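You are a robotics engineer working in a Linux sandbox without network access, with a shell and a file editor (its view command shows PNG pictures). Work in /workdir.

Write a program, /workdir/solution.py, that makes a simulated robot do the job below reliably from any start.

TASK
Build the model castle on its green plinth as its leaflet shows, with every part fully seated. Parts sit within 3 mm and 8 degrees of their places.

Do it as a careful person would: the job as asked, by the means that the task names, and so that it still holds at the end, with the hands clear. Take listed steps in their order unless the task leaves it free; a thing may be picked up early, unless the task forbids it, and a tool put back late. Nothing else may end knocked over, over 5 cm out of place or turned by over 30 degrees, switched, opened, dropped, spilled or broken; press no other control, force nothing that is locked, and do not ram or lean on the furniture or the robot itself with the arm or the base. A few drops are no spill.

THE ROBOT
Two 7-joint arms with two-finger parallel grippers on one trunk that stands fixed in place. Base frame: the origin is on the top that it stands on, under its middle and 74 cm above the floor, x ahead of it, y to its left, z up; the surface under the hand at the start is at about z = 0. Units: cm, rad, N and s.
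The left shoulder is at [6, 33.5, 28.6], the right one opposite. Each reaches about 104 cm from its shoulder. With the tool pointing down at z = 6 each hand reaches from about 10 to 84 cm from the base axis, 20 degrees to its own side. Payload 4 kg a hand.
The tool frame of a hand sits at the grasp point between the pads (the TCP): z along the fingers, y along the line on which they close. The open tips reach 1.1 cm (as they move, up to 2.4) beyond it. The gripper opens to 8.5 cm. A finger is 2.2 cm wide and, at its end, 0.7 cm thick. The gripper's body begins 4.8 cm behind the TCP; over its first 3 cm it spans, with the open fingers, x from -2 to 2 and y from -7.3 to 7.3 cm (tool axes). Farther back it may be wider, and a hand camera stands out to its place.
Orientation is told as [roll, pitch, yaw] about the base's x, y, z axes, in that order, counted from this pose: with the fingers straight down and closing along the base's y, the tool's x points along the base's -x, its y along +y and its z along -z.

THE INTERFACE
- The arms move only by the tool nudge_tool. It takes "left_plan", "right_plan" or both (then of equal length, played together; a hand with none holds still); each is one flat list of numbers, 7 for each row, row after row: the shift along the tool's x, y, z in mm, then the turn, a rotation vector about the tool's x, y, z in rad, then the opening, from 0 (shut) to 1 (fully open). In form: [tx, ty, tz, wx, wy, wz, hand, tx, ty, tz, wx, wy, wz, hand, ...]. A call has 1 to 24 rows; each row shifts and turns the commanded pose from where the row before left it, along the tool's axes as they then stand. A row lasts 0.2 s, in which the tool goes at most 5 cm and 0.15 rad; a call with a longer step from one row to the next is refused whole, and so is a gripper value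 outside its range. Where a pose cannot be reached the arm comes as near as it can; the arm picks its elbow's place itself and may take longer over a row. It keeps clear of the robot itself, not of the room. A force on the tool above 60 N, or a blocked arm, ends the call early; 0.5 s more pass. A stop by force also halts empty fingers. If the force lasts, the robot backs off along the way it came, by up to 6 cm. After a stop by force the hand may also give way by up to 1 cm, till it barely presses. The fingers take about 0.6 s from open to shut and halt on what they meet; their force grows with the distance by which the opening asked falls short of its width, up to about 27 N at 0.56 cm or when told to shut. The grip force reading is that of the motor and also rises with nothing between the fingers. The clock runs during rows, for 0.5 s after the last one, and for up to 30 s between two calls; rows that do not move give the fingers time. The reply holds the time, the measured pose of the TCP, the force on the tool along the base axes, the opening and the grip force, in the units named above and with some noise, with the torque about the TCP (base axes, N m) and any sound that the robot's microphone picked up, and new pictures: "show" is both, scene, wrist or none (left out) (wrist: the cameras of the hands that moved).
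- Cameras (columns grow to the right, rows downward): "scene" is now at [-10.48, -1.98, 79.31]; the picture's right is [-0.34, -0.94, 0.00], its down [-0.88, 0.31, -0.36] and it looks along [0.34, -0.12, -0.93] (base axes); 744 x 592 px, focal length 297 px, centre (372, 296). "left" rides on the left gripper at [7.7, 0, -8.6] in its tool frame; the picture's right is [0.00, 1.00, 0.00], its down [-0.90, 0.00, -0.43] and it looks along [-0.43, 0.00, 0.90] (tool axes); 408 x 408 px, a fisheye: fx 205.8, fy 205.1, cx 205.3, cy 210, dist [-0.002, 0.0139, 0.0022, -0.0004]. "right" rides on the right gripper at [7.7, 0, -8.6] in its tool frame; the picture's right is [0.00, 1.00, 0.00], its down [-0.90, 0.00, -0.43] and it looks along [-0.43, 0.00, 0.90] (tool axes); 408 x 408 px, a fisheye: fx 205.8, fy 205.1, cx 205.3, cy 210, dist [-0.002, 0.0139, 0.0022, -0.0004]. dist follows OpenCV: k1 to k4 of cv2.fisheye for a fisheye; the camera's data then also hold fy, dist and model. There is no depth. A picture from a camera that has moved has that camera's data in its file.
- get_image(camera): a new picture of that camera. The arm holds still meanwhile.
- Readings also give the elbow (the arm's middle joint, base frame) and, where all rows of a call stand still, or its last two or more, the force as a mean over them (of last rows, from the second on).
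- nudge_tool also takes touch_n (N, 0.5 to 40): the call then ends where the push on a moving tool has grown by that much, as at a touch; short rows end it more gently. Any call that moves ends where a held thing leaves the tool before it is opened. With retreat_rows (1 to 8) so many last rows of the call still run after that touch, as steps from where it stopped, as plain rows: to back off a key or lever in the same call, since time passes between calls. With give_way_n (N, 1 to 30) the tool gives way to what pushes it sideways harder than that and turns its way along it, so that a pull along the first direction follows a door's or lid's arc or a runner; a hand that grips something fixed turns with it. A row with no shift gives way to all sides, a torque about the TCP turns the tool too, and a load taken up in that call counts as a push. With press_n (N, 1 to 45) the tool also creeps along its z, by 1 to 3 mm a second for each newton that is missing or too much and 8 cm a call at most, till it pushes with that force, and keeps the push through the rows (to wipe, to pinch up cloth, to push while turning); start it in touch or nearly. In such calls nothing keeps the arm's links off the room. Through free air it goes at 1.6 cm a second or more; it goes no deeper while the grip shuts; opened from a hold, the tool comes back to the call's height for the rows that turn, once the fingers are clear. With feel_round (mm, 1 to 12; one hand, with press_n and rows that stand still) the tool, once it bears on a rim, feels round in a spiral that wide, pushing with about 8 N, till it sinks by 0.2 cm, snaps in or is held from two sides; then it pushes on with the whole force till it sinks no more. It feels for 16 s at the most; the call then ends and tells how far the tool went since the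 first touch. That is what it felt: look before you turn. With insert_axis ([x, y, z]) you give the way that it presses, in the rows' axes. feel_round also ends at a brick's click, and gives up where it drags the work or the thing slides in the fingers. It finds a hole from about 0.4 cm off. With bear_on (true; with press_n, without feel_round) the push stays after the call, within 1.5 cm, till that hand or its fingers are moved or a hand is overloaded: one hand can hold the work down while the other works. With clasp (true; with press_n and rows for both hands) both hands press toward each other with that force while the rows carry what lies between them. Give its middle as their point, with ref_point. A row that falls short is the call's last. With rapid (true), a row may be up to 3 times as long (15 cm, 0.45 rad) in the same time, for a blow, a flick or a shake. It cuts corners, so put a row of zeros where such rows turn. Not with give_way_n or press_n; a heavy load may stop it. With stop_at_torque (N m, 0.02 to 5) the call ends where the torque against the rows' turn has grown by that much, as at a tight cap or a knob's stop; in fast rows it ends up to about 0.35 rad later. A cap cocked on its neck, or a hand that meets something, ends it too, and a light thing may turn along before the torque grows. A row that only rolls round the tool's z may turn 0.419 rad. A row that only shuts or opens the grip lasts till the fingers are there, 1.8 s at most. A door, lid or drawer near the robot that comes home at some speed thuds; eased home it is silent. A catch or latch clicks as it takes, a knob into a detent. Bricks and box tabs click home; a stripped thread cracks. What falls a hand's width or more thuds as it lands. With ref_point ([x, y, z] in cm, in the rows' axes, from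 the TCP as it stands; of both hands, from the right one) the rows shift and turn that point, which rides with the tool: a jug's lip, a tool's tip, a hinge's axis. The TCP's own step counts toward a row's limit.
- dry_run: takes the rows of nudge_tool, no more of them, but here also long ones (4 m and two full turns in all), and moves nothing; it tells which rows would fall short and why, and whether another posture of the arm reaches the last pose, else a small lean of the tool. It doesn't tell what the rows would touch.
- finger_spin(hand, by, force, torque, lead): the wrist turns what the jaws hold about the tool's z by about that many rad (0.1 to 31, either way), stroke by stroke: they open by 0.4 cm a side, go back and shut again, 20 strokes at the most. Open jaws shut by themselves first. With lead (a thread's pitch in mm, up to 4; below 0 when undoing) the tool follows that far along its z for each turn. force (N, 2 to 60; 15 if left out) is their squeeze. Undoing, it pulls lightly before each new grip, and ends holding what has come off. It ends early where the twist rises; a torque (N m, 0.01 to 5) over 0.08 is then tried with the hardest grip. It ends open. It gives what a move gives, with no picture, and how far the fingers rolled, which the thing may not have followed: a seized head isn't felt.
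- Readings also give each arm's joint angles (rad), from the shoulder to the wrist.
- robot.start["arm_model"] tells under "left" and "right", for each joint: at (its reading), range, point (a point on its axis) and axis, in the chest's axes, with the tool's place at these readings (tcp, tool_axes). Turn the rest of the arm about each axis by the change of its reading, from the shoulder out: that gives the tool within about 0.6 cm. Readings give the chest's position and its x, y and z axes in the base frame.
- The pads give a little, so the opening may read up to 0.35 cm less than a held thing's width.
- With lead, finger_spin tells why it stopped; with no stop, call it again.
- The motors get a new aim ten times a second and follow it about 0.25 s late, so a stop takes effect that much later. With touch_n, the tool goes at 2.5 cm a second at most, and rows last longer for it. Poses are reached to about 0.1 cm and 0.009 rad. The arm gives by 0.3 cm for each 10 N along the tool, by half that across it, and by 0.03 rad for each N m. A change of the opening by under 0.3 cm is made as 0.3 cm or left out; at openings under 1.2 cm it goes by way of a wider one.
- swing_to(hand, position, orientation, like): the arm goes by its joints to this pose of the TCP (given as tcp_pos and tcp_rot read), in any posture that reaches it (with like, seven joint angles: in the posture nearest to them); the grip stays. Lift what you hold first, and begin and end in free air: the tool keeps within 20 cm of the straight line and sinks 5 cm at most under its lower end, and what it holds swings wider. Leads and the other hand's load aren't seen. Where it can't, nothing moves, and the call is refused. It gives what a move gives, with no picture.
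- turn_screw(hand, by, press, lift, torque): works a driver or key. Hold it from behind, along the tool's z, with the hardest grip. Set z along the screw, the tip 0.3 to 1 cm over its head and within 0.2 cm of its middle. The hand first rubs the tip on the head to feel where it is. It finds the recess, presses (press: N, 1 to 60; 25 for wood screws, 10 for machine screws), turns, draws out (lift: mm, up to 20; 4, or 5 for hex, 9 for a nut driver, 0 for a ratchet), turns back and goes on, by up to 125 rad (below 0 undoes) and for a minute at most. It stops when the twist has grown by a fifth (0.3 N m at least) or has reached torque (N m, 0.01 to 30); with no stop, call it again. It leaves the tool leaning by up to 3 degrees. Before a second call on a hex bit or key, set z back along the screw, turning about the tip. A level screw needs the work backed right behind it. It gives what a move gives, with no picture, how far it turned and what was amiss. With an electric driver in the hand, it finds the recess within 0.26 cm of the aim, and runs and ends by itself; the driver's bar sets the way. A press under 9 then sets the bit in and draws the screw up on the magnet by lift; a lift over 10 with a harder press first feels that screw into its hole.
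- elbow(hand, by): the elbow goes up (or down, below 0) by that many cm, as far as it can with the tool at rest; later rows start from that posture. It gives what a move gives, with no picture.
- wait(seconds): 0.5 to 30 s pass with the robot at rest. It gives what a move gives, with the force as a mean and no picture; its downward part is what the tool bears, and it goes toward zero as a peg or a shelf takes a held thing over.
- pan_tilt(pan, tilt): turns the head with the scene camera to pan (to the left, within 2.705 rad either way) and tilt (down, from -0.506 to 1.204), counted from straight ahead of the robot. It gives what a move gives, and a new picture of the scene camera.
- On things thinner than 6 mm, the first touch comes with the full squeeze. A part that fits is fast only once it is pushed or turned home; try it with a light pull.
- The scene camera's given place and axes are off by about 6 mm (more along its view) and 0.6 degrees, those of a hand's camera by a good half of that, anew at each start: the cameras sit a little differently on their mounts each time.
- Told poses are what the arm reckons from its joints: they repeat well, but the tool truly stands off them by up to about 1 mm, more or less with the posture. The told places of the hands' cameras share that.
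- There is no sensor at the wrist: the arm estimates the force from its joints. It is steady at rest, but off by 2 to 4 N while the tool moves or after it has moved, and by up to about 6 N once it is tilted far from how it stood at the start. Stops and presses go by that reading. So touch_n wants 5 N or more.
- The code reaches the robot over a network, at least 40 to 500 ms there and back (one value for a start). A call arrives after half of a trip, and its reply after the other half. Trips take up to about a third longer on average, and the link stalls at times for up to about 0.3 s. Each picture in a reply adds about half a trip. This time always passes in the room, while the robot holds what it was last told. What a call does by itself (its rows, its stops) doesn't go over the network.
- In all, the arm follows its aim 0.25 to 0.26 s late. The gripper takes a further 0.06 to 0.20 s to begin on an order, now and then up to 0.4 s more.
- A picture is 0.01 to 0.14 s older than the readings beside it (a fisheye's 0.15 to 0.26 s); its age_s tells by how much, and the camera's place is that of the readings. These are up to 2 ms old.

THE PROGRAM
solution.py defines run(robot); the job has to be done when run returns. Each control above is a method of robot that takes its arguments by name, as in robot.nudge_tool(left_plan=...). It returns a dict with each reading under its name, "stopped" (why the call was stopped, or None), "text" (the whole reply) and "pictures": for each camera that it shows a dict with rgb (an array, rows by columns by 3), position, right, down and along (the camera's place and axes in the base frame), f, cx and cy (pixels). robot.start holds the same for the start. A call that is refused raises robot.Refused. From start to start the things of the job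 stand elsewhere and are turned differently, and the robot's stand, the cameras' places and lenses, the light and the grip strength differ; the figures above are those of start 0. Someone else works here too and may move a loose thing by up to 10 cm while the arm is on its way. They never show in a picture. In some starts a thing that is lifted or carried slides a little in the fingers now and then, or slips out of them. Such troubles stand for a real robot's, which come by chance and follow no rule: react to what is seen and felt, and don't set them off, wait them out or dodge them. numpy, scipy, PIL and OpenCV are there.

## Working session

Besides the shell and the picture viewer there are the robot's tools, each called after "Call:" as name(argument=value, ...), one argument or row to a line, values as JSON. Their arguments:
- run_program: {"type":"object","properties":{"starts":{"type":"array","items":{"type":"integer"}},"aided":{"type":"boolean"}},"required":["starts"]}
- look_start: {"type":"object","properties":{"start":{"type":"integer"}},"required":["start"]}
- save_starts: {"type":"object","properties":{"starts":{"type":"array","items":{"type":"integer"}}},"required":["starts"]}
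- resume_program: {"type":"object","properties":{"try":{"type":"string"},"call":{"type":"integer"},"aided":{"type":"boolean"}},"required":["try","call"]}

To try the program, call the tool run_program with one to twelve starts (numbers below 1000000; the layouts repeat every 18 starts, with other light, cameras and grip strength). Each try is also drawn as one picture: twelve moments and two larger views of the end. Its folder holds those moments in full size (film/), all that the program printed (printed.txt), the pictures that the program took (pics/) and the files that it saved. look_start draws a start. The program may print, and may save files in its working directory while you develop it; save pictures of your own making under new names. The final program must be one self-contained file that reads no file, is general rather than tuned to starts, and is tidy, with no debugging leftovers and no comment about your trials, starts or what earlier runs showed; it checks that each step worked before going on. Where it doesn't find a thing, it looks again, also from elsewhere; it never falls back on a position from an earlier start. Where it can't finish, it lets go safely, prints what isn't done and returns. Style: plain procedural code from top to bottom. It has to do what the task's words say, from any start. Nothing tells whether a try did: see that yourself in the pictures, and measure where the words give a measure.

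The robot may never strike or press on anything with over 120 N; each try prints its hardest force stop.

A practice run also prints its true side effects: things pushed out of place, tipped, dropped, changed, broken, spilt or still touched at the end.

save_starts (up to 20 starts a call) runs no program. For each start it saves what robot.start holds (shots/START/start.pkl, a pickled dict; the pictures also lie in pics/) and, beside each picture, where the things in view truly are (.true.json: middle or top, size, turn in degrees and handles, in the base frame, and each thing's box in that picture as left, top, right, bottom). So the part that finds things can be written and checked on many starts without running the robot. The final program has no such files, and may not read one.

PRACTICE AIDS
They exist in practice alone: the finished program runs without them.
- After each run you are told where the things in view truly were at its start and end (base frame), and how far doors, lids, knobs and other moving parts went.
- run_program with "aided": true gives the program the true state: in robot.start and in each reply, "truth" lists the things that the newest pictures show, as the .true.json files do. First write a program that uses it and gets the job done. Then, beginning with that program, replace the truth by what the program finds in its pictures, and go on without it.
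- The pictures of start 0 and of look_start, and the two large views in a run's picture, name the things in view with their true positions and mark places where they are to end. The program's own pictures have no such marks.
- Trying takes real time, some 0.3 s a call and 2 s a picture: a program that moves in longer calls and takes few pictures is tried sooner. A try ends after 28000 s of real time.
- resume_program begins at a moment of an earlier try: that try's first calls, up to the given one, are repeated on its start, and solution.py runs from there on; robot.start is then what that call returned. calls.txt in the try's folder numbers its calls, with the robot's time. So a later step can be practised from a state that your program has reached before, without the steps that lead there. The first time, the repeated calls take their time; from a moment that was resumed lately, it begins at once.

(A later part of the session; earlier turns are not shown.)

```bash
cd /workdir; python3 -c "
import json,pickle
for s in range(18):
    d=pickle.load(open(f'shots/{s}/start.pkl','rb'))
    print('--- start',s,d['left_tcp_pos'],d['right_tcp_pos'],d['head pan, tilt'], d['pictures']['scene']['position'],d['pictures']['scene']['f'],d['pictures']['scene']['rgb'].shape, d['pictures']['left']['f'], d['chest position'])
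    seen=[]
    for c in ['scene','left','right']:
        for t in json.load(open(f'shots/{s}/pics/000_{c}.true.json'))['things']:
            k=(t['name'],tuple(t['centre']))
            if k in seen: continue
            seen.append(k)
            print('  %-18s'%t['name'],t['centre'],t['size'],t['yaw'],t['tilt'],t['foot_top_z'],{k:v for k,v in t.items() if k not in ('name','centre','size','yaw','tilt','foot_top_z','box')} or '')
" | head -330
```

```text
--- start 0 [43.31, 15.37, 34.98] [48.43, -24.69, 28.27] [-0.346, 1.201] [-10.48  -1.98  79.31] 297.4 (592, 744, 3) 205.8 [-0.01, -0.01, 28.57]
  long castle wall   [41.5, -30.0, 3.2] [17.1, 1.2, 4.6] -90.0 0 [0.9, 5.5] 
  short castle wall  [20.4, -21.3, 3.2] [5.1, 1.2, 4.6] 90.0 0 [0.9, 5.5] 
  short castle wall  [25.7, -27.8, 3.2] [5.1, 1.2, 4.6] -34.0 0 [0.9, 5.5] 
  castle gate        [41.0, 13.0, 4.2] [11.0, 1.6, 6.6] -90.0 0 [0.9, 7.5] 
  portcullis         [32.5, -28.5, 4.6] [4.2, 0.4, 7.3] -90.0 0 [0.9, 8.2] 
  gatehouse top      [47.5, 31.3, 1.3] [6.2, 2.6, 3.1] 172.0 90 [0.0, 2.6] 
  grey tower foot    [17.1, 30.2, 2.7] [4.4, 4.4, 4.4] 0.0 14 [-0.2, 5.6] 
  white turret       [35.4, 18.0, 3.1] [5.0, 5.0, 4.4] -49.0 0 [0.9, 5.3] 
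  blue turret roof   [33.1, 28.8, 3.0] [4.8, 4.8, 4.2] 164.0 0 [0.9, 5.1] 
  grey tower foot    [45.3, -0.2, 3.1] [4.4, 4.4, 4.4] 40.0 0 [0.9, 5.3] 
  white turret       [47.5, 20.2, 3.1] [5.0, 5.0, 4.4] -174.0 0 [0.9, 5.3] 
  blue turret roof   [27.0, 18.6, 3.0] [4.8, 4.8, 4.2] 171.0 0 [0.9, 5.1] 
  castle keep        [34.2, -35.6, 5.0] [4.0, 4.0, 8.2] 18.0 0 [0.9, 9.1] 
  keep battlement    [27.7, -47.7, 2.0] [4.6, 4.6, 2.7] -159.0 13 [0.0, 4.0] 
  red flag           [41.5, -43.5, 3.5] [2.4, 0.5, 5.3] -90.0 2 [0.8, 6.2] 
  castle leaflet     [62.8, -11.0, 13.3] [42.0, 19.3, 26.5] -90.0 0 [0.0, 26.5] 
--- start 1 [44.53, 11.19, 28.12] [45.78, -29.33, 35.14] [-0.014, 1.052] [-9.08 -0.09 80.39] 352.2 (592, 744, 3) 205.8 [-0.0, -0.01, 28.57]
  long castle wall   [41.5, -25.0, 3.2] [17.1, 1.2, 4.6] -90.0 0 [0.9, 5.5] 
  short castle wall  [19.9, -11.3, 3.2] [5.1, 1.2, 4.6] -64.0 0 [0.9, 5.5] 
  short castle wall  [30.7, -30.3, 3.2] [5.1, 1.2, 4.6] -52.0 0 [0.9, 5.5] 
  castle gate        [41.0, 18.0, 4.2] [11.0, 1.6, 6.6] -90.0 0 [0.9, 7.5] 
  portcullis         [32.5, -23.5, 4.6] [4.2, 0.4, 7.3] -90.0 0 [0.9, 8.2] 
  gatehouse top      [42.6, 33.4, 2.5] [6.2, 2.6, 3.1] 17.0 0 [0.9, 4.0] 
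  grey tower foot    [16.7, -2.6, 2.8] [4.4, 4.4, 4.4] 152.0 19 [-0.2, 5.8] 
  white turret       [15.5, 6.0, 2.6] [5.0, 5.0, 4.4] -100.0 12 [-0.2, 5.4] 
  blue turret roof   [35.4, 22.3, 3.0] [4.8, 4.8, 4.2] 73.0 0 [0.9, 5.1] 
  grey tower foot    [45.2, 3.6, 3.1] [4.4, 4.4, 4.4] 47.0 0 [0.9, 5.3] 
  white turret       [56.7, 26.5, 2.2] [5.0, 5.0, 4.4] 121.0 180 [0.0, 4.4] 
  blue turret roof   [26.2, 35.6, 2.8] [4.8, 4.8, 4.2] 149.0 19 [-0.3, 5.8] 
  castle keep        [21.5, -30.1, 5.0] [4.0, 4.0, 8.2] 12.0 0 [0.9, 9.1] 
  keep battlement    [32.1, -40.7, 2.3] [4.6, 4.6, 2.7] 98.0 0 [0.9, 3.6] 
  red flag           [41.5, -38.5, 3.5] [2.4, 0.5, 5.3] -90.0 2 [0.8, 6.2] 
  castle leaflet     [61.7, -5.8, 13.3] [42.0, 19.3, 26.5] -88.0 0 [0.0, 26.5] 
--- start 2 [50.16, 20.79, 26.19] [42.67, -17.08, 33.48] [0.182, 1.201] [-10.3    1.05  79.45] 280.7 (592, 744, 3) 205.8 [0.01, -0.0, 28.59]
  long castle wall   [45.8, -7.1, 3.2] [17.1, 1.2, 4.6] -83.0 0 [0.9, 5.5] 
  short castle wall  [16.4, -36.2, 2.8] [5.1, 1.2, 4.6] 22.0 15 [-0.1, 5.7] 
  short castle wall  [18.5, -10.5, 3.2] [5.1, 1.2, 4.6] -12.0 0 [0.9, 5.5] 
  castle gate        [41.0, 23.0, 4.2] [11.0, 1.6, 6.6] -90.0 0 [0.9, 7.5] 
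  portcullis         [32.5, -18.5, 4.6] [4.2, 0.4, 7.3] -90.0 0 [0.9, 8.2] 
  gatehouse top      [43.4, 41.2, 2.1] [6.2, 2.6, 3.1] 135.0 12 [0.0, 4.3] 
  grey tower foot    [16.7, -3.3, 2.8] [4.4, 4.4, 4.4] 52.0 19 [-0.3, 5.8] 
  white turret       [18.7, 27.3, 3.1] [5.0, 5.0, 4.4] -131.0 0 [0.9, 5.3] 
  blue turret roof   [22.1, 36.5, 3.0] [4.8, 4.8, 4.2] 89.0 0 [0.9, 5.1] 
  grey tower foot    [46.2, 21.3, 3.1] [4.4, 4.4, 4.4] 12.0 0 [0.9, 5.3] 
  white turret       [35.4, 27.2, 3.1] [5.0, 5.0, 4.4] -56.0 0 [0.9, 5.3] 
  blue turret roof   [35.7, 40.8, 2.7] [4.8, 4.8, 4.2] -87.0 17 [0.0, 5.4] 
  castle keep        [12.8, -19.2, 2.0] [4.0, 4.0, 8.2] 51.0 90 [0.0, 4.0] 
  keep battlement    [29.5, -37.2, 2.1] [4.6, 4.6, 2.7] 94.0 20 [0.0, 4.2] 
  red flag           [41.5, -33.5, 3.5] [2.4, 0.5, 5.3] -90.0 2 [0.8, 6.2] 
  castle leaflet     [62.0, 1.4, 13.3] [42.0, 19.3, 26.5] -93.0 0 [0.0, 26.5] 
--- start 3 [46.31, 28.37, 29.58] [36.49, -9.4, 33.85] [-0.031, 1.096] [-9.41 -0.2  80.09] 280.8 (592, 744, 3) 205.8 [-0.01, -0.0, 28.58]
  long castle wall   [51.4, -15.2, 0.6] [17.1, 1.2, 4.6] -90.0 90 [0.0, 1.2] 
  short castle wall  [16.5, -4.2, 2.3] [5.1, 1.2, 4.6] 103.0 0 [0.0, 4.6] 
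  short castle wall  [33.9, -39.7, 0.6] [5.1, 1.2, 4.6] -6.0 90 [0.0, 1.2] 
  castle gate        [41.0, 23.0, 4.2] [11.0, 1.6, 6.6] -90.0 0 [0.9, 7.5] 
  portcullis         [32.5, -18.5, 4.6] [4.2, 0.4, 7.3] -90.0 0 [0.9, 8.2] 
  gatehouse top      [50.6, 39.5, 1.3] [6.2, 2.6, 3.1] 105.0 90 [0.0, 2.6] 
  grey tower foot    [40.8, 40.7, 2.8] [4.4, 4.4, 4.4] -124.0 20 [-0.3, 5.9] 
  white turret       [15.9, 29.0, 2.7] [5.0, 5.0, 4.4] 23.0 14 [-0.3, 5.6] 
  blue turret roof   [20.8, 39.1, 3.0] [4.8, 4.8, 4.2] -54.0 0 [0.9, 5.1] 
  grey tower foot    [45.3, 10.3, 3.1] [4.4, 4.4, 4.4] -105.0 0 [0.9, 5.3] 
  white turret       [18.4, 10.3, 3.1] [5.0, 5.0, 4.4] -17.0 0 [0.9, 5.3] 
  blue turret roof   [31.5, 35.3, 3.0] [4.8, 4.8, 4.2] -90.0 0 [0.9, 5.1] 
  castle keep        [23.4, -43.2, 2.0] [4.0, 4.0, 8.2] 7.0 90 [0.0, 4.0] 
  keep battlement    [49.6, -31.2, 2.1] [4.6, 4.6, 2.7] -157.0 16 [0.0, 4.3] 
  red flag           [41.5, -33.5, 3.5] [2.4, 0.5, 5.3] -90.0 2 [0.8, 6.2] 
  castle plinth      [30.5, 1.5, 2.0] [23.0, 15.0, 2.1] -90.0 0 [0.9, 3.0] 
--- start 4 [45.97, 42.65, 32.81] [37.6, -1.83, 25.41] [0.211, 1.065] [-9.32  1.43 80.31] 373.4 (592, 744, 3) 205.8 [-0.0, 0.01, 28.58]
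  long castle wall   [42.3, -8.3, 3.2] [17.1, 1.2, 4.6] -153.0 0 [0.9, 5.5] 
  short castle wall  [15.9, 11.8, 2.8] [5.1, 1.2, 4.6] 3.0 13 [-0.1, 5.6] 
  short castle wall  [38.4, -18.0, 3.2] [5.1, 1.2, 4.6] -149.0 0 [0.9, 5.5] 
  castle gate        [41.0, 33.0, 4.2] [11.0, 1.6, 6.6] -90.0 0 [0.9, 7.5] 
  portcullis         [32.5, -8.5, 4.6] [4.2, 0.4, 7.3] -90.0 0 [0.9, 8.2] 
  gatehouse top      [32.2, 37.0, 2.5] [6.2, 2.6, 3.1] -42.0 0 [0.9, 4.0] 
  grey tower foot    [18.7, 27.3, 3.1] [4.4, 4.4, 4.4] -51.0 0 [0.9, 5.3] 
  white turret       [21.3, 37.5, 3.1] [5.0, 5.0, 4.4] -144.0 0 [0.9, 5.3] 
  blue turret roof   [24.4, 49.4, 3.0] [4.8, 4.8, 4.2] 82.0 0 [0.9, 5.1] 
  grey tower foot    [43.2, 17.8, 3.1] [4.4, 4.4, 4.4] 129.0 0 [0.9, 5.3] 
  white turret       [48.5, 40.7, 3.1] [5.0, 5.0, 4.4] -55.0 0 [0.9, 5.3] 
  blue turret roof   [33.0, 49.3, 3.0] [4.8, 4.8, 4.2] 67.0 0 [0.9, 5.1] 
  castle keep        [24.2, -25.5, 5.0] [4.0, 4.0, 8.2] 165.0 0 [0.9, 9.1] 
  keep battlement    [47.6, -20.2, 2.3] [4.6, 4.6, 2.7] -21.0 0 [0.9, 3.6] 
  red flag           [41.5, -23.5, 3.5] [2.4, 0.5, 5.3] -90.0 2 [0.8, 6.2] 
  castle plinth      [30.5, 11.5, 2.0] [23.0, 15.0, 2.1] -90.0 0 [0.9, 3.0] 
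--- start 5 [42.22, 18.2, 27.56] [42.58, -17.33, 28.79] [-0.01, 1.154] [-9.830e+00 -6.000e-02  7.973e+01] 353.3 (592, 744, 3) 205.8 [-0.01, 0.01, 28.56]
  long castle wall   [47.9, -17.8, 3.2] [17.1, 1.2, 4.6] 87.0 0 [0.9, 5.5] 
  short castle wall  [18.6, -11.9, 3.2] [5.1, 1.2, 4.6] 152.0 0 [0.9, 5.5] 
  short castle wall  [17.3, -41.6, 2.3] [5.1, 1.2, 4.6] -78.0 0 [0.0, 4.6] 
  castle gate        [41.0, 18.0, 4.2] [11.0, 1.6, 6.6] -90.0 0 [0.9, 7.5] 
  portcullis         [32.5, -23.5, 4.6] [4.2, 0.4, 7.3] -90.0 0 [0.9, 8.2] 
  gatehouse top      [36.1, 28.4, 2.5] [6.2, 2.6, 3.1] 74.0 0 [0.9, 4.0] 
  grey tower foot    [15.5, 8.6, 2.6] [4.4, 4.4, 4.4] 155.0 12 [-0.1, 5.4] 
  white turret       [19.4, 21.1, 3.1] [5.0, 5.0, 4.4] 149.0 0 [0.9, 5.3] 
  blue turret roof   [16.3, 30.9, 2.6] [4.8, 4.8, 4.2] -136.0 15 [-0.3, 5.5] 
  grey tower foot    [33.3, 12.6, 3.1] [4.4, 4.4, 4.4] -41.0 0 [0.9, 5.3] 
  white turret       [48.4, 28.1, 3.1] [5.0, 5.0, 4.4] -6.0 0 [0.9, 5.3] 
  blue turret roof   [34.9, 21.1, 3.0] [4.8, 4.8, 4.2] -170.0 0 [0.9, 5.1] 
  castle keep        [21.4, -32.0, 5.0] [4.0, 4.0, 8.2] 61.0 0 [0.9, 9.1] 
  keep battlement    [36.8, -42.7, 2.0] [4.6, 4.6, 2.7] 71.0 14 [0.0, 4.0] 
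  red flag           [41.5, -38.6, 3.5] [2.4, 0.5, 5.3] -90.0 2 [0.8, 6.2] 
  castle leaflet     [63.2, -10.2, 13.3] [42.0, 19.3, 26.5] -93.0 0 [0.0, 26.5] 
--- start 6 [43.63, 32.45, 28.4] [37.4, -4.12, 28.36] [-0.019, 1.166] [-9.93 -0.11 79.65] 292.8 (592, 744, 3) 205.8 [-0.01, 0.02, 28.58]
  long castle wall   [40.7, -12.9, 3.2] [17.1, 1.2, 4.6] 65.0 0 [0.9, 5.5] 
  short castle wall  [26.9, -39.5, 1.1] [5.1, 1.2, 4.6] 109.0 90 [0.0, 2.1] 
  short castle wall  [17.5, -38.5, 2.8] [5.1, 1.2, 4.6] 109.0 14 [-0.1, 5.6] 
  castle gate        [36.0, 23.0, 4.2] [11.0, 1.6, 6.6] -90.0 0 [0.9, 7.5] 
  portcullis         [27.5, -18.5, 4.6] [4.2, 0.4, 7.3] -90.0 0 [0.9, 8.2] 
  gatehouse top      [41.4, 42.6, 1.3] [6.2, 2.6, 3.1] 175.0 90 [0.0, 2.6] 
  grey tower foot    [27.0, 37.0, 3.1] [4.4, 4.4, 4.4] -96.0 0 [0.9, 5.3] 
  white turret       [3.5, 8.6, 2.2] [5.0, 5.0, 4.4] -149.0 180 [0.0, 4.4] 
  blue turret roof   [22.2, 28.9, 3.0] [4.8, 4.8, 4.2] 82.0 0 [0.9, 5.1] 
  grey tower foot    [28.7, 18.0, 3.1] [4.4, 4.4, 4.4] 131.0 0 [0.9, 5.3] 
  white turret       [46.2, 32.6, 2.6] [5.0, 5.0, 4.4] 126.0 13 [-0.3, 5.6] 
  blue turret roof   [30.1, 29.2, 3.0] [4.8, 4.8, 4.2] 95.0 0 [0.9, 5.1] 
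  castle keep        [30.8, -27.2, 5.0] [4.0, 4.0, 8.2] 105.0 0 [0.9, 9.1] 
  keep battlement    [20.8, -15.8, 2.3] [4.6, 4.6, 2.7] -109.0 0 [0.9, 3.6] 
  red flag           [36.5, -33.6, 3.5] [2.4, 0.5, 5.3] -90.0 2 [0.8, 6.2] 
  castle leaflet     [56.2, 5.9, 13.3] [42.0, 19.3, 26.5] -90.0 0 [0.0, 26.5] 
--- start 7 [48.59, 47.39, 26.8] [37.41, -3.87, 34.26] [0.171, 1.175] [-10.08   1.02  79.6 ] 360.5 (592, 744, 3) 205.8 [-0.0, -0.0, 28.58]
  long castle wall   [36.5, -10.0, 3.2] [17.1, 1.2, 4.6] -90.0 0 [0.9, 5.5] 
  short castle wall  [15.7, -10.1, 3.2] [5.1, 1.2, 4.6] -121.0 0 [0.9, 5.5] 
  short castle wall  [19.2, -30.1, 0.6] [5.1, 1.2, 4.6] 4.0 90 [0.0, 1.2] 
  castle gate        [36.0, 33.0, 4.2] [11.0, 1.6, 6.6] -90.0 0 [0.9, 7.5] 
  portcullis         [27.5, -8.5, 4.6] [4.2, 0.4, 7.3] -90.0 0 [0.9, 8.2] 
  gatehouse top      [17.3, 50.5, 2.3] [6.2, 2.6, 3.1] 116.0 14 [0.0, 4.6] 
  grey tower foot    [10.8, 15.0, 2.6] [4.4, 4.4, 4.4] -88.0 13 [0.0, 5.3] 
  white turret       [4.4, 6.3, 2.2] [5.0, 5.0, 4.4] -136.0 180 [0.0, 4.4] 
  blue turret roof   [42.6, 38.6, 3.0] [4.8, 4.8, 4.2] -101.0 0 [0.9, 5.1] 
  grey tower foot    [27.1, 27.3, 3.1] [4.4, 4.4, 4.4] 81.0 0 [0.9, 5.3] 
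  white turret       [31.8, 47.6, 3.1] [5.0, 5.0, 4.4] -48.0 0 [0.9, 5.3] 
  blue turret roof   [23.6, 50.6, 2.8] [4.8, 4.8, 4.2] 85.0 19 [-0.1, 5.6] 
  castle keep        [40.1, -32.5, 2.0] [4.0, 4.0, 8.2] 176.0 90 [0.0, 4.0] 
  keep battlement    [45.5, -19.5, 2.0] [4.6, 4.6, 2.7] -152.0 12 [0.0, 3.9] 
  red flag           [36.5, -23.6, 3.5] [2.4, 0.5, 5.3] -90.0 2 [0.8, 6.2] 
  castle leaflet     [57.2, 7.9, 13.3] [42.0, 19.3, 26.5] -87.0 0 [0.0, 26.5] 
--- start 8 [42.28, 46.28, 27.52] [37.05, 6.56, 25.22] [0.377, 1.114] [-9.98  2.37 79.99] 366.3 (592, 744, 3) 205.8 [-0.0, -0.02, 28.59]
  long castle wall   [43.4, 8.7, 3.2] [17.1, 1.2, 4.6] -80.0 0 [0.9, 5.5] 
  short castle wall  [19.5, -4.6, 3.2] [5.1, 1.2, 4.6] -134.0 0 [0.9, 5.5] 
  short castle wall  [42.2, -11.0, 3.2] [5.1, 1.2, 4.6] 109.0 0 [0.9, 5.5] 
  castle gate        [36.0, 38.0, 4.2] [11.0, 1.6, 6.6] -90.0 0 [0.9, 7.5] 
  portcullis         [27.5, -3.5, 4.6] [4.2, 0.4, 7.3] -90.0 0 [0.9, 8.2] 
  gatehouse top      [42.2, 39.8, 2.5] [6.2, 2.6, 3.1] 105.0 0 [0.9, 4.0] 
  grey tower foot    [18.1, 32.0, 3.1] [4.4, 4.4, 4.4] 2.0 0 [0.9, 5.3] 
  white turret       [22.7, 45.1, 3.1] [5.0, 5.0, 4.4] -70.0 0 [0.9, 5.3] 
  blue turret roof   [14.2, 52.3, 3.0] [4.8, 4.8, 4.2] 63.0 0 [0.9, 5.1] 
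  grey tower foot    [27.8, 32.8, 3.1] [4.4, 4.4, 4.4] -21.0 0 [0.9, 5.3] 
  white turret       [4.5, 23.4, 2.2] [5.0, 5.0, 4.4] -16.0 180 [0.0, 4.4] 
  blue turret roof   [23.2, 56.1, 2.7] [4.8, 4.8, 4.2] 118.0 15 [-0.2, 5.5] 
  castle keep        [13.9, 3.3, 5.0] [4.0, 4.0, 8.2] 108.0 0 [0.9, 9.1] 
  keep battlement    [12.2, 13.1, 2.1] [4.6, 4.6, 2.7] 69.0 15 [0.0, 4.2] 
  red flag           [36.5, -18.5, 3.5] [2.4, 0.5, 5.3] -90.0 2 [0.8, 6.2] 
  castle leaflet     [58.7, 14.3, 13.3] [42.0, 19.3, 26.5] -90.0 0 [0.0, 26.5] 
--- start 9 [39.3, 37.53, 35.59] [37.55, -1.83, 29.85] [0.141, 1.201] [-10.26   0.82  79.45] 291.9 (592, 744, 3) 205.8 [0.01, -0.0, 28.59]
  long castle wall   [42.2, 6.9, 3.2] [17.1, 1.2, 4.6] 79.0 0 [0.9, 5.5] 
  short castle wall  [13.3, -1.2, 3.2] [5.1, 1.2, 4.6] -13.0 0 [0.9, 5.5] 
  short castle wall  [18.9, -34.6, 0.6] [5.1, 1.2, 4.6] -165.0 90 [0.0, 1.2] 
  castle gate        [36.0, 28.0, 4.2] [11.0, 1.6, 6.6] -90.0 0 [0.9, 7.5] 
  portcullis         [27.5, -13.5, 4.6] [4.2, 0.4, 7.3] -90.0 0 [0.9, 8.2] 
  gatehouse top      [32.9, 43.9, 2.5] [6.2, 2.6, 3.1] -15.0 0 [0.9, 4.0] 
  grey tower foot    [22.8, 43.5, 3.1] [4.4, 4.4, 4.4] -2.0 0 [0.9, 5.3] 
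  white turret       [17.1, 35.0, 3.1] [5.0, 5.0, 4.4] -166.0 0 [0.9, 5.3] 
  blue turret roof   [43.4, 33.1, 3.0] [4.8, 4.8, 4.2] 133.0 0 [0.9, 5.1] 
  grey tower foot    [40.5, 19.3, 3.1] [4.4, 4.4, 4.4] 173.0 0 [0.9, 5.3] 
  white turret       [13.2, 6.7, 3.1] [5.0, 5.0, 4.4] 141.0 0 [0.9, 5.3] 
  blue turret roof   [13.1, 43.7, 2.8] [4.8, 4.8, 4.2] 154.0 19 [-0.1, 5.6] 
  castle keep        [14.6, -22.2, 5.0] [4.0, 4.0, 8.2] -18.0 0 [0.9, 9.1] 
  keep battlement    [45.2, -19.6, 2.0] [4.6, 4.6, 2.7] 64.0 13 [0.0, 4.0] 
  red flag           [36.5, -28.5, 3.5] [2.4, 0.5, 5.3] -90.0 2 [0.8, 6.2] 
  castle leaflet     [57.0, 6.4, 13.3] [42.0, 19.3, 26.5] -92.0 0 [0.0, 26.5] 
--- start 10 [44.63, 10.85, 28.64] [42.06, -18.75, 33.81] [-0.208, 1.107] [-9.61 -1.35 80.03] 350.8 (592, 744, 3) 205.8 [-0.01, 0.0, 28.59]
  long castle wall   [45.0, -17.4, 3.2] [17.1, 1.2, 4.6] -84.0 0 [0.9, 5.5] 
  short castle wall  [27.4, -36.5, 3.2] [5.1, 1.2, 4.6] 157.0 0 [0.9, 5.5] 
  short castle wall  [18.6, -12.8, 3.2] [5.1, 1.2, 4.6] 123.0 0 [0.9, 5.5] 
  castle gate        [41.0, 13.0, 4.2] [11.0, 1.6, 6.6] -90.0 0 [0.9, 7.5] 
  portcullis         [32.5, -28.5, 4.6] [4.2, 0.4, 7.3] -90.0 0 [0.9, 8.2] 
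  gatehouse top      [51.8, 13.4, 1.3] [6.2, 2.6, 3.1] -90.0 90 [0.0, 2.6] 
  grey tower foot    [16.0, 29.6, 2.6] [4.4, 4.4, 4.4] -65.0 14 [-0.2, 5.5] 
  white turret       [50.3, 24.5, 2.8] [5.0, 5.0, 4.4] 56.0 18 [-0.4, 6.0] 
  blue turret roof   [20.5, 22.1, 3.0] [4.8, 4.8, 4.2] -4.0 0 [0.9, 5.1] 
  grey tower foot    [34.2, 7.2, 3.1] [4.4, 4.4, 4.4] -172.0 0 [0.9, 5.3] 
  white turret       [18.4, 12.3, 3.1] [5.0, 5.0, 4.4] -2.0 0 [0.9, 5.3] 
  blue turret roof   [16.9, -0.5, 2.8] [4.8, 4.8, 4.2] 27.0 19 [-0.3, 5.8] 
  castle keep        [12.4, -40.2, 2.0] [4.0, 4.0, 8.2] -150.0 90 [0.0, 4.0] 
  keep battlement    [35.9, -36.2, 2.3] [4.6, 4.6, 2.7] 151.0 0 [0.9, 3.6] 
  red flag           [41.5, -43.5, 3.5] [2.4, 0.5, 5.3] -90.0 2 [0.8, 6.2] 
  castle leaflet     [62.9, -12.8, 13.3] [42.0, 19.3, 26.5] -92.0 0 [0.0, 26.5] 
--- start 11 [39.74, 23.18, 33.79] [44.46, -11.57, 31.81] [-0.084, 1.101] [-9.46 -0.54 80.06] 343.5 (592, 744, 3) 205.8 [-0.01, 0.01, 28.57]
  long castle wall   [30.5, -14.0, 3.2] [17.1, 1.2, 4.6] 179.0 0 [0.9, 5.5] 
  short castle wall  [33.6, -24.1, 3.2] [5.1, 1.2, 4.6] -22.0 0 [0.9, 5.5] 
  short castle wall  [36.3, -38.5, 2.8] [5.1, 1.2, 4.6] -67.0 14 [-0.1, 5.6] 
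  castle gate        [41.0, 23.0, 4.2] [11.0, 1.6, 6.6] -90.0 0 [0.9, 7.5] 
  portcullis         [32.5, -18.5, 4.6] [4.2, 0.4, 7.3] -90.0 0 [0.9, 8.2] 
  gatehouse top      [45.1, 31.2, 2.5] [6.2, 2.6, 3.1] 1.0 0 [0.9, 4.0] 
  grey tower foot    [35.0, 26.9, 3.1] [4.4, 4.4, 4.4] 11.0 0 [0.9, 5.3] 
  white turret       [16.6, 23.5, 2.8] [5.0, 5.0, 4.4] -39.0 18 [-0.4, 6.0] 
  blue turret roof   [16.6, 13.6, 2.7] [4.8, 4.8, 4.2] -22.0 16 [-0.2, 5.6] 
  grey tower foot    [47.0, 20.5, 3.1] [4.4, 4.4, 4.4] -33.0 0 [0.9, 5.3] 
  white turret       [44.2, 37.7, 3.1] [5.0, 5.0, 4.4] -120.0 0 [0.9, 5.3] 
  blue turret roof   [33.2, 38.0, 3.0] [4.8, 4.8, 4.2] -77.0 0 [0.9, 5.1] 
  castle keep        [27.4, -36.3, 5.0] [4.0, 4.0, 8.2] 114.0 0 [0.9, 9.1] 
  keep battlement    [18.2, -6.2, 2.3] [4.6, 4.6, 2.7] -135.0 0 [0.9, 3.6] 
  red flag           [41.5, -33.6, 3.5] [2.4, 0.5, 5.3] -90.0 2 [0.8, 6.2] 
  castle leaflet     [64.3, 0.1, 13.3] [42.0, 19.3, 26.5] -90.0 0 [0.0, 26.5] 
--- start 12 [34.73, 14.47, 35.17] [42.99, -16.29, 31.73] [-0.08, 1.169] [-9.98 -0.49 79.63] 353.8 (592, 744, 3) 205.8 [-0.01, 0.02, 28.56]
  long castle wall   [37.6, -17.8, 3.2] [17.1, 1.2, 4.6] -107.0 0 [0.9, 5.5] 
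  short castle wall  [15.3, -6.1, 3.2] [5.1, 1.2, 4.6] 75.0 0 [0.9, 5.5] 
  short castle wall  [17.7, -24.1, 3.2] [5.1, 1.2, 4.6] -10.0 0 [0.9, 5.5] 
  castle gate        [36.0, 18.0, 4.2] [11.0, 1.6, 6.6] -90.0 0 [0.9, 7.5] 
  portcullis         [27.5, -23.5, 4.6] [4.2, 0.4, 7.3] -90.0 0 [0.9, 8.2] 
  gatehouse top      [46.8, 24.5, 1.3] [6.2, 2.6, 3.1] -104.0 90 [0.0, 2.6] 
  grey tower foot    [35.8, 31.7, 3.1] [4.4, 4.4, 4.4] -64.0 0 [0.9, 5.3] 
  white turret       [13.8, 21.9, 3.1] [5.0, 5.0, 4.4] -124.0 0 [0.9, 5.3] 
  blue turret roof   [11.7, 9.9, 2.7] [4.8, 4.8, 4.2] 118.0 17 [-0.2, 5.7] 
  grey tower foot    [43.1, 13.9, 3.1] [4.4, 4.4, 4.4] -174.0 0 [0.9, 5.3] 
  white turret       [26.5, 22.5, 3.1] [5.0, 5.0, 4.4] -90.0 0 [0.9, 5.3] 
  blue turret roof   [19.3, 35.6, 2.8] [4.8, 4.8, 4.2] -80.0 19 [-0.1, 5.7] 
  castle keep        [21.6, -31.6, 5.0] [4.0, 4.0, 8.2] -99.0 0 [0.9, 9.1] 
  keep battlement    [30.7, -35.7, 2.3] [4.6, 4.6, 2.7] -69.0 0 [0.9, 3.6] 
  red flag           [36.5, -38.5, 3.5] [2.4, 0.5, 5.3] -90.0 2 [0.8, 6.2] 
  castle leaflet     [58.2, -6.1, 13.3] [42.0, 19.3, 26.5] -88.0 0 [0.0, 26.5] 
--- start 13 [51.59, 37.45, 30.91] [43.61, -14.6, 32.89] [0.119, 1.087] [-9.38  0.79 80.15] 279.9 (592, 744, 3) 205.8 [0.01, -0.0, 28.57]
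  long castle wall   [46.3, -9.7, 3.2] [17.1, 1.2, 4.6] 86.0 0 [0.9, 5.5] 
  short castle wall  [45.1, -22.7, 3.2] [5.1, 1.2, 4.6] -114.0 0 [0.9, 5.5] 
  short castle wall  [37.1, -17.7, 3.2] [5.1, 1.2, 4.6] 127.0 0 [0.9, 5.5] 
  castle gate        [41.0, 33.0, 4.2] [11.0, 1.6, 6.6] -90.0 0 [0.9, 7.5] 
  portcullis         [32.5, -8.5, 4.6] [4.2, 0.4, 7.3] -90.0 0 [0.9, 8.2] 
  gatehouse top      [47.2, 36.5, 2.5] [6.2, 2.6, 3.1] 26.0 0 [0.9, 4.0] 
  grey tower foot    [16.2, 11.9, 2.7] [4.4, 4.4, 4.4] -111.0 15 [-0.2, 5.6] 
  white turret       [19.9, 30.7, 3.1] [5.0, 5.0, 4.4] 39.0 0 [0.9, 5.3] 
  blue turret roof   [25.5, 49.4, 3.0] [4.8, 4.8, 4.2] -23.0 0 [0.9, 5.1] 
  grey tower foot    [45.0, 11.3, 3.1] [4.4, 4.4, 4.4] -11.0 0 [0.9, 5.3] 
  white turret       [31.5, 37.5, 3.1] [5.0, 5.0, 4.4] -90.0 0 [0.9, 5.3] 
  blue turret roof   [33.7, 44.4, 3.0] [4.8, 4.8, 4.2] 17.0 0 [0.9, 5.1] 
  castle keep        [25.9, -32.2, 2.0] [4.0, 4.0, 8.2] -25.0 90 [0.0, 4.0] 
  keep battlement    [18.9, -26.5, 2.0] [4.6, 4.6, 2.7] 156.0 16 [0.0, 4.1] 
  red flag           [41.5, -23.5, 3.5] [2.4, 0.5, 5.3] -90.0 2 [0.8, 6.2] 
  castle leaflet     [61.4, 9.8, 13.3] [42.0, 19.3, 26.5] -87.0 0 [0.0, 26.5] 
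--- start 14 [48.46, 34.06, 26.09] [36.97, -7.02, 34.35] [0.063, 1.093] [-9.38  0.41 80.12] 379.6 (592, 744, 3) 205.8 [0.01, -0.01, 28.57]
  long castle wall   [45.6, -3.1, 3.2] [17.1, 1.2, 4.6] -83.0 0 [0.9, 5.5] 
  short castle wall  [27.8, -21.7, 3.2] [5.1, 1.2, 4.6] 11.0 0 [0.9, 5.5] 
  short castle wall  [14.6, -31.3, 0.6] [5.1, 1.2, 4.6] 54.0 90 [0.0, 1.2] 
  castle gate        [41.0, 23.0, 4.2] [11.0, 1.6, 6.6] -90.0 0 [0.9, 7.5] 
  portcullis         [32.5, -18.5, 4.6] [4.2, 0.4, 7.3] -90.0 0 [0.9, 8.2] 
  gatehouse top      [38.7, 35.3, 2.5] [6.2, 2.6, 3.1] -2.0 0 [0.9, 4.0] 
  grey tower foot    [25.6, 17.9, 3.1] [4.4, 4.4, 4.4] 16.0 0 [0.9, 5.3] 
  white turret       [18.8, 27.8, 3.1] [5.0, 5.0, 4.4] -55.0 0 [0.9, 5.3] 
  blue turret roof   [48.9, 30.2, 3.0] [4.8, 4.8, 4.2] 35.0 0 [0.9, 5.1] 
  grey tower foot    [34.8, 20.6, 3.1] [4.4, 4.4, 4.4] 30.0 0 [0.9, 5.3] 
  white turret       [26.9, 27.1, 3.1] [5.0, 5.0, 4.4] 15.0 0 [0.9, 5.3] 
  blue turret roof   [43.5, 41.3, 2.6] [4.8, 4.8, 4.2] -107.0 14 [-0.2, 5.4] 
  castle keep        [42.7, -25.9, 5.0] [4.0, 4.0, 8.2] -106.0 0 [0.9, 9.1] 
  keep battlement    [19.8, -22.9, 2.3] [4.6, 4.6, 2.7] 174.0 0 [0.9, 3.6] 
  red flag           [41.5, -33.5, 3.5] [2.4, 0.5, 5.3] -90.0 2 [0.8, 6.2] 
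  castle plinth      [30.5, 1.5, 2.0] [23.0, 15.0, 2.1] -90.0 0 [0.9, 3.0] 
--- start 15 [49.15, 48.9, 28.71] [37.4, -4.56, 31.76] [0.225, 1.098] [-9.58  1.47 80.09] 331.5 (592, 744, 3) 205.8 [0.0, -0.01, 28.58]
  long castle wall   [42.5, -6.5, 3.2] [17.1, 1.2, 4.6] -32.0 0 [0.9, 5.5] 
  short castle wall  [14.7, -26.6, 0.6] [5.1, 1.2, 4.6] 108.0 90 [0.0, 1.2] 
  short castle wall  [26.3, -10.5, 3.2] [5.1, 1.2, 4.6] 85.0 0 [0.9, 5.5] 
  castle gate        [41.0, 33.0, 4.2] [11.0, 1.6, 6.6] -90.0 0 [0.9, 7.5] 
  portcullis         [32.5, -8.5, 4.6] [4.2, 0.4, 7.3] -90.0 0 [0.9, 8.2] 
  gatehouse top      [48.2, 38.6, 2.5] [6.2, 2.6, 3.1] -119.0 0 [0.9, 4.0] 
  grey tower foot    [46.8, 46.6, 3.1] [4.4, 4.4, 4.4] -28.0 0 [0.9, 5.3] 
  white turret       [19.6, 36.5, 3.1] [5.0, 5.0, 4.4] 167.0 0 [0.9, 5.3] 
  blue turret roof   [20.2, 45.1, 3.0] [4.8, 4.8, 4.2] 23.0 0 [0.9, 5.1] 
  grey tower foot    [31.5, 29.5, 3.1] [4.4, 4.4, 4.4] -90.0 0 [0.9, 5.3] 
  white turret       [35.2, 36.5, 3.1] [5.0, 5.0, 4.4] -123.0 0 [0.9, 5.3] 
  blue turret roof   [34.8, 46.4, 3.0] [4.8, 4.8, 4.2] 9.0 0 [0.9, 5.1] 
  castle keep        [46.7, -19.4, 5.0] [4.0, 4.0, 8.2] 164.0 0 [0.9, 9.1] 
  keep battlement    [17.2, -10.7, 2.1] [4.6, 4.6, 2.7] 60.0 14 [0.0, 4.2] 
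  red flag           [41.5, -23.5, 3.5] [2.4, 0.5, 5.3] -90.0 2 [0.8, 6.2] 
  castle plinth      [30.5, 11.5, 2.0] [23.0, 15.0, 2.1] -90.0 0 [0.9, 3.0] 
--- start 16 [39.3, 23.82, 29.42] [45.6, -6.19, 28.73] [0.017, 1.091] [-9.36  0.12 80.14] 325.5 (592, 744, 3) 205.8 [-0.02, -0.01, 28.58]
  long castle wall   [46.5, 0.5, 3.2] [17.1, 1.2, 4.6] 110.0 0 [0.9, 5.5] 
  short castle wall  [14.4, -12.4, 0.6] [5.1, 1.2, 4.6] -69.0 90 [0.0, 1.2] 
  short castle wall  [25.8, -34.9, 3.2] [5.1, 1.2, 4.6] 156.0 0 [0.9, 5.5] 
  castle gate        [41.0, 23.0, 4.2] [11.0, 1.6, 6.6] -90.0 0 [0.9, 7.5] 
  portcullis         [32.5, -18.5, 4.6] [4.2, 0.4, 7.3] -90.0 0 [0.9, 8.2] 
  gatehouse top      [21.1, 38.3, 2.5] [6.2, 2.6, 3.1] 99.0 0 [0.9, 4.0] 
  grey tower foot    [19.3, 17.5, 3.1] [4.4, 4.4, 4.4] -47.0 0 [0.9, 5.3] 
  white turret       [38.3, 37.9, 3.1] [5.0, 5.0, 4.4] 51.0 0 [0.9, 5.3] 
  blue turret roof   [50.9, 27.8, 2.6] [4.8, 4.8, 4.2] 148.0 14 [-0.2, 5.4] 
  grey tower foot    [31.5, 19.5, 3.1] [4.4, 4.4, 4.4] -90.0 0 [0.9, 5.3] 
  white turret       [25.3, 28.7, 3.1] [5.0, 5.0, 4.4] -98.0 0 [0.9, 5.3] 
  blue turret roof   [47.0, 36.4, 3.0] [4.8, 4.8, 4.2] -116.0 0 [0.9, 5.1] 
  castle keep        [44.4, -24.8, 5.0] [4.0, 4.0, 8.2] 3.0 0 [0.9, 9.1] 
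  keep battlement    [34.7, -32.2, 2.3] [4.6, 4.6, 2.7] 88.0 0 [0.9, 3.6] 
  red flag           [41.5, -33.5, 3.5] [2.4, 0.5, 5.3] -90.0 2 [0.8, 6.2] 
  castle leaflet     [61.5, 1.5, 13.3] [42.0, 19.3, 26.5] -90.0 0 [0.0, 26.5] 
--- start 17 [44.17, 31.76, 31.66] [37.4, -4.21, 31.4] [0.297, 1.037] [-9.28  2.06 80.5 ] 355.2 (592, 744, 3) 205.8 [0.0, 0.01, 28.57]
  long castle wall   [44.9, -10.6, 3.2] [17.1, 1.2, 4.6] -66.0 0 [0.9, 5.5] 
  short castle wall  [37.8, -26.2, 3.2] [5.1, 1.2, 4.6] -63.0 0 [0.9, 5.5] 
  short castle wall  [37.3, -17.2, 3.2] [5.1, 1.2, 4.6] 87.0 0 [0.9, 5.5] 
  castle gate        [41.0, 33.0, 4.2] [11.0, 1.6, 6.6] -90.0 0 [0.9, 7.5] 
  portcullis         [32.5, -8.5, 4.6] [4.2, 0.4, 7.3] -90.0 0 [0.9, 8.2] 
  gatehouse top      [49.5, 41.7, 2.4] [6.2, 2.6, 3.1] -178.0 17 [0.0, 4.7] 
  grey tower foot    [18.8, 25.5, 3.1] [4.4, 4.4, 4.4] 84.0 0 [0.9, 5.3] 
  white turret       [23.8, 34.0, 3.1] [5.0, 5.0, 4.4] -90.0 0 [0.9, 5.3] 
  blue turret roof   [18.4, 49.5, 2.7] [4.8, 4.8, 4.2] -73.0 17 [-0.2, 5.6] 
  grey tower foot    [46.0, 16.6, 3.1] [4.4, 4.4, 4.4] -112.0 0 [0.9, 5.3] 
  white turret       [35.0, 37.7, 3.1] [5.0, 5.0, 4.4] -7.0 0 [0.9, 5.3] 
  blue turret roof   [45.4, 50.6, 2.8] [4.8, 4.8, 4.2] 50.0 18 [-0.3, 5.8] 
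  castle keep        [20.5, -24.8, 5.0] [4.0, 4.0, 8.2] -142.0 0 [0.9, 9.1] 
  keep battlement    [26.6, -17.8, 2.3] [4.6, 4.6, 2.7] 110.0 0 [0.9, 3.6] 
  red flag           [41.5, -23.5, 3.5] [2.4, 0.5, 5.3] -90.0 2 [0.8, 6.2] 
  castle plinth      [30.5, 11.5, 2.0] [23.0, 15.0, 2.1] -90.0 0 [0.9, 3.0] 
```

```bash
cd /workdir; mkdir -p v; python3 -c "
import cv2, numpy as np
ims=[cv2.imread(f'shots/{s}/pics/000_scene.png') for s in range(18)]
print([i.shape for i in ims])
for k in range(3):
    rows=[]
    for r in range(2):
        rows.append(np.hstack([cv2.resize(ims[k*6+r*3+c],(620,493)) for c in range(3)]))
    cv2.imwrite(f'v/m{k}.png',np.vstack(rows))
"
```

```text
[(592, 744, 3), (592, 744, 3), (592, 744, 3), (592, 744, 3), (592, 744, 3), (592, 744, 3), (592, 744, 3), (592, 744, 3), (592, 744, 3), (592, 744, 3), (592, 744, 3), (592, 744, 3), (592, 744, 3), (592, 744, 3), (592, 744, 3), (592, 744, 3), (592, 744, 3), (592, 744, 3)]
```

View /workdir/v/m0.png

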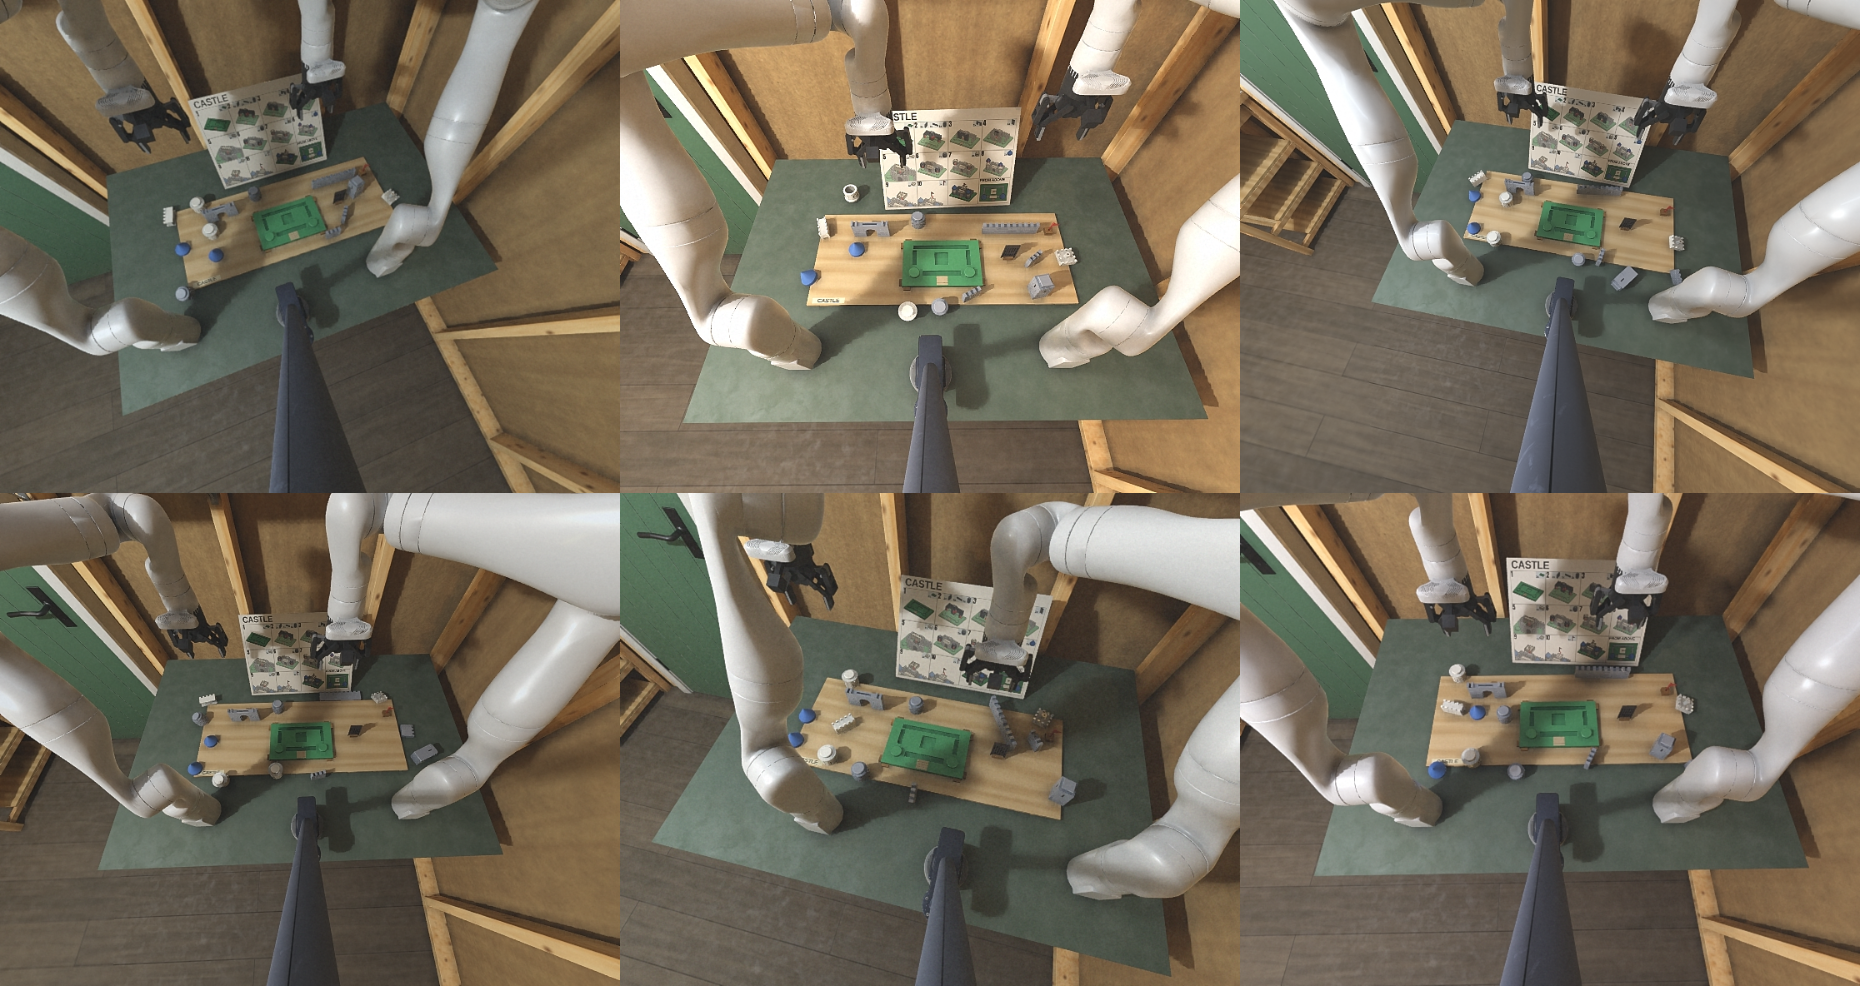

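```bash
cd /workdir; cat > mot.py <<'EOF'
import numpy as np
from scipy.spatial.transform import Rotation as Rot
R0 = np.diag([-1., 1., -1.])
def rpy_to_R(r): return Rot.from_euler('xyz', r).as_matrix() @ R0
def R_to_rpy(R): return Rot.from_matrix(R @ R0).as_euler('xyz')
def pose(st, h): return np.array(st[h+'_tcp_pos'], float), rpy_to_R(st[h+'_tcp_rot'])
def rows_between(p0, Ra, p1, Rb, g, step=4.5, ang=0.14):
    rv = Rot.from_matrix(Ra.T @ Rb).as_rotvec()
    n = max(1, int(np.ceil(max(np.linalg.norm(p1-p0)/step, np.linalg.norm(rv)/ang))))
    rows = []; R = Ra.copy(); dR = Rot.from_rotvec(rv/n).as_matrix()
    for i in range(n):
        rows.append(list(R.T @ (p1-p0)/n*10) + list(rv/n) + [g]); R = R @ dR
    return rows
class M:
    def __init__(s, robot):
        s.r = robot; s.st = robot.start
        s.g = {'left': 1., 'right': 1.}
    def go(s, h, p, R=None, g=None, step=4.5, **kw):
        p0, Ra = pose(s.st, h)
        if R is None: R = Ra
        if g is not None: s.g[h] = g
        rows = rows_between(p0, Ra, np.array(p, float), R, s.g[h], step)
        for i in range(0, len(rows), 24):
            s.st = s.r.nudge_tool(**{h+'_plan': [float(x) for r in rows[i:i+24] for x in r]}, **kw)
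            if s.st['stopped']: print('stopped', s.st['stopped']); break
        p1, R1 = pose(s.st, h)
        print(h, 'to', np.round(p, 2), 'err', np.round(p1-p, 2), 'ang', round(np.linalg.norm(Rot.from_matrix(R.T@R1).as_rotvec()), 4), 't', s.st['time'])
        return s.st
EOF
cat > solution.py <<'EOF'
import sys, os
sys.path.insert(0, '/workdir')
import numpy as np
from mot import *
def run(robot):
    print(os.getcwd(), __file__ if '__file__' in globals() else None, sys.version)
    print([a for a in dir(robot) if not a.startswith('_')])
    m = M(robot)
    m.go('left', [35, 35, 35], rpy_to_R([0,0,0]))
    print(m.st['text'])
    R = rpy_to_R([0,-0.7,0])
    for z,x in ((17,55),(10,50.5)):
        for y in ((-25,-16,-7,2) if z==17 else (2,-7,-16,-25)):
            m.go('right', [x-3, y, z+3], R)
            robot.get_image(camera='right')
    m.go('right', [35,-25,25], rpy_to_R([0,0,0]))
    for p,yaw in (([32,-8.5,8],0),([36,-8.5,12],0),([28,-14,7],0),([28,-3,7],0),([38,-14,7],0),([38,-3,7],0)):
        m.go('right', p, rpy_to_R([0,0,yaw]))
        r=robot.get_image(camera='right')
    print(r['text']); print(r.keys())
    m.go('right', [35,-35,35], rpy_to_R([0,0,0]))
    robot.get_image(camera='scene')
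EOF
```

```text
(no output)
```

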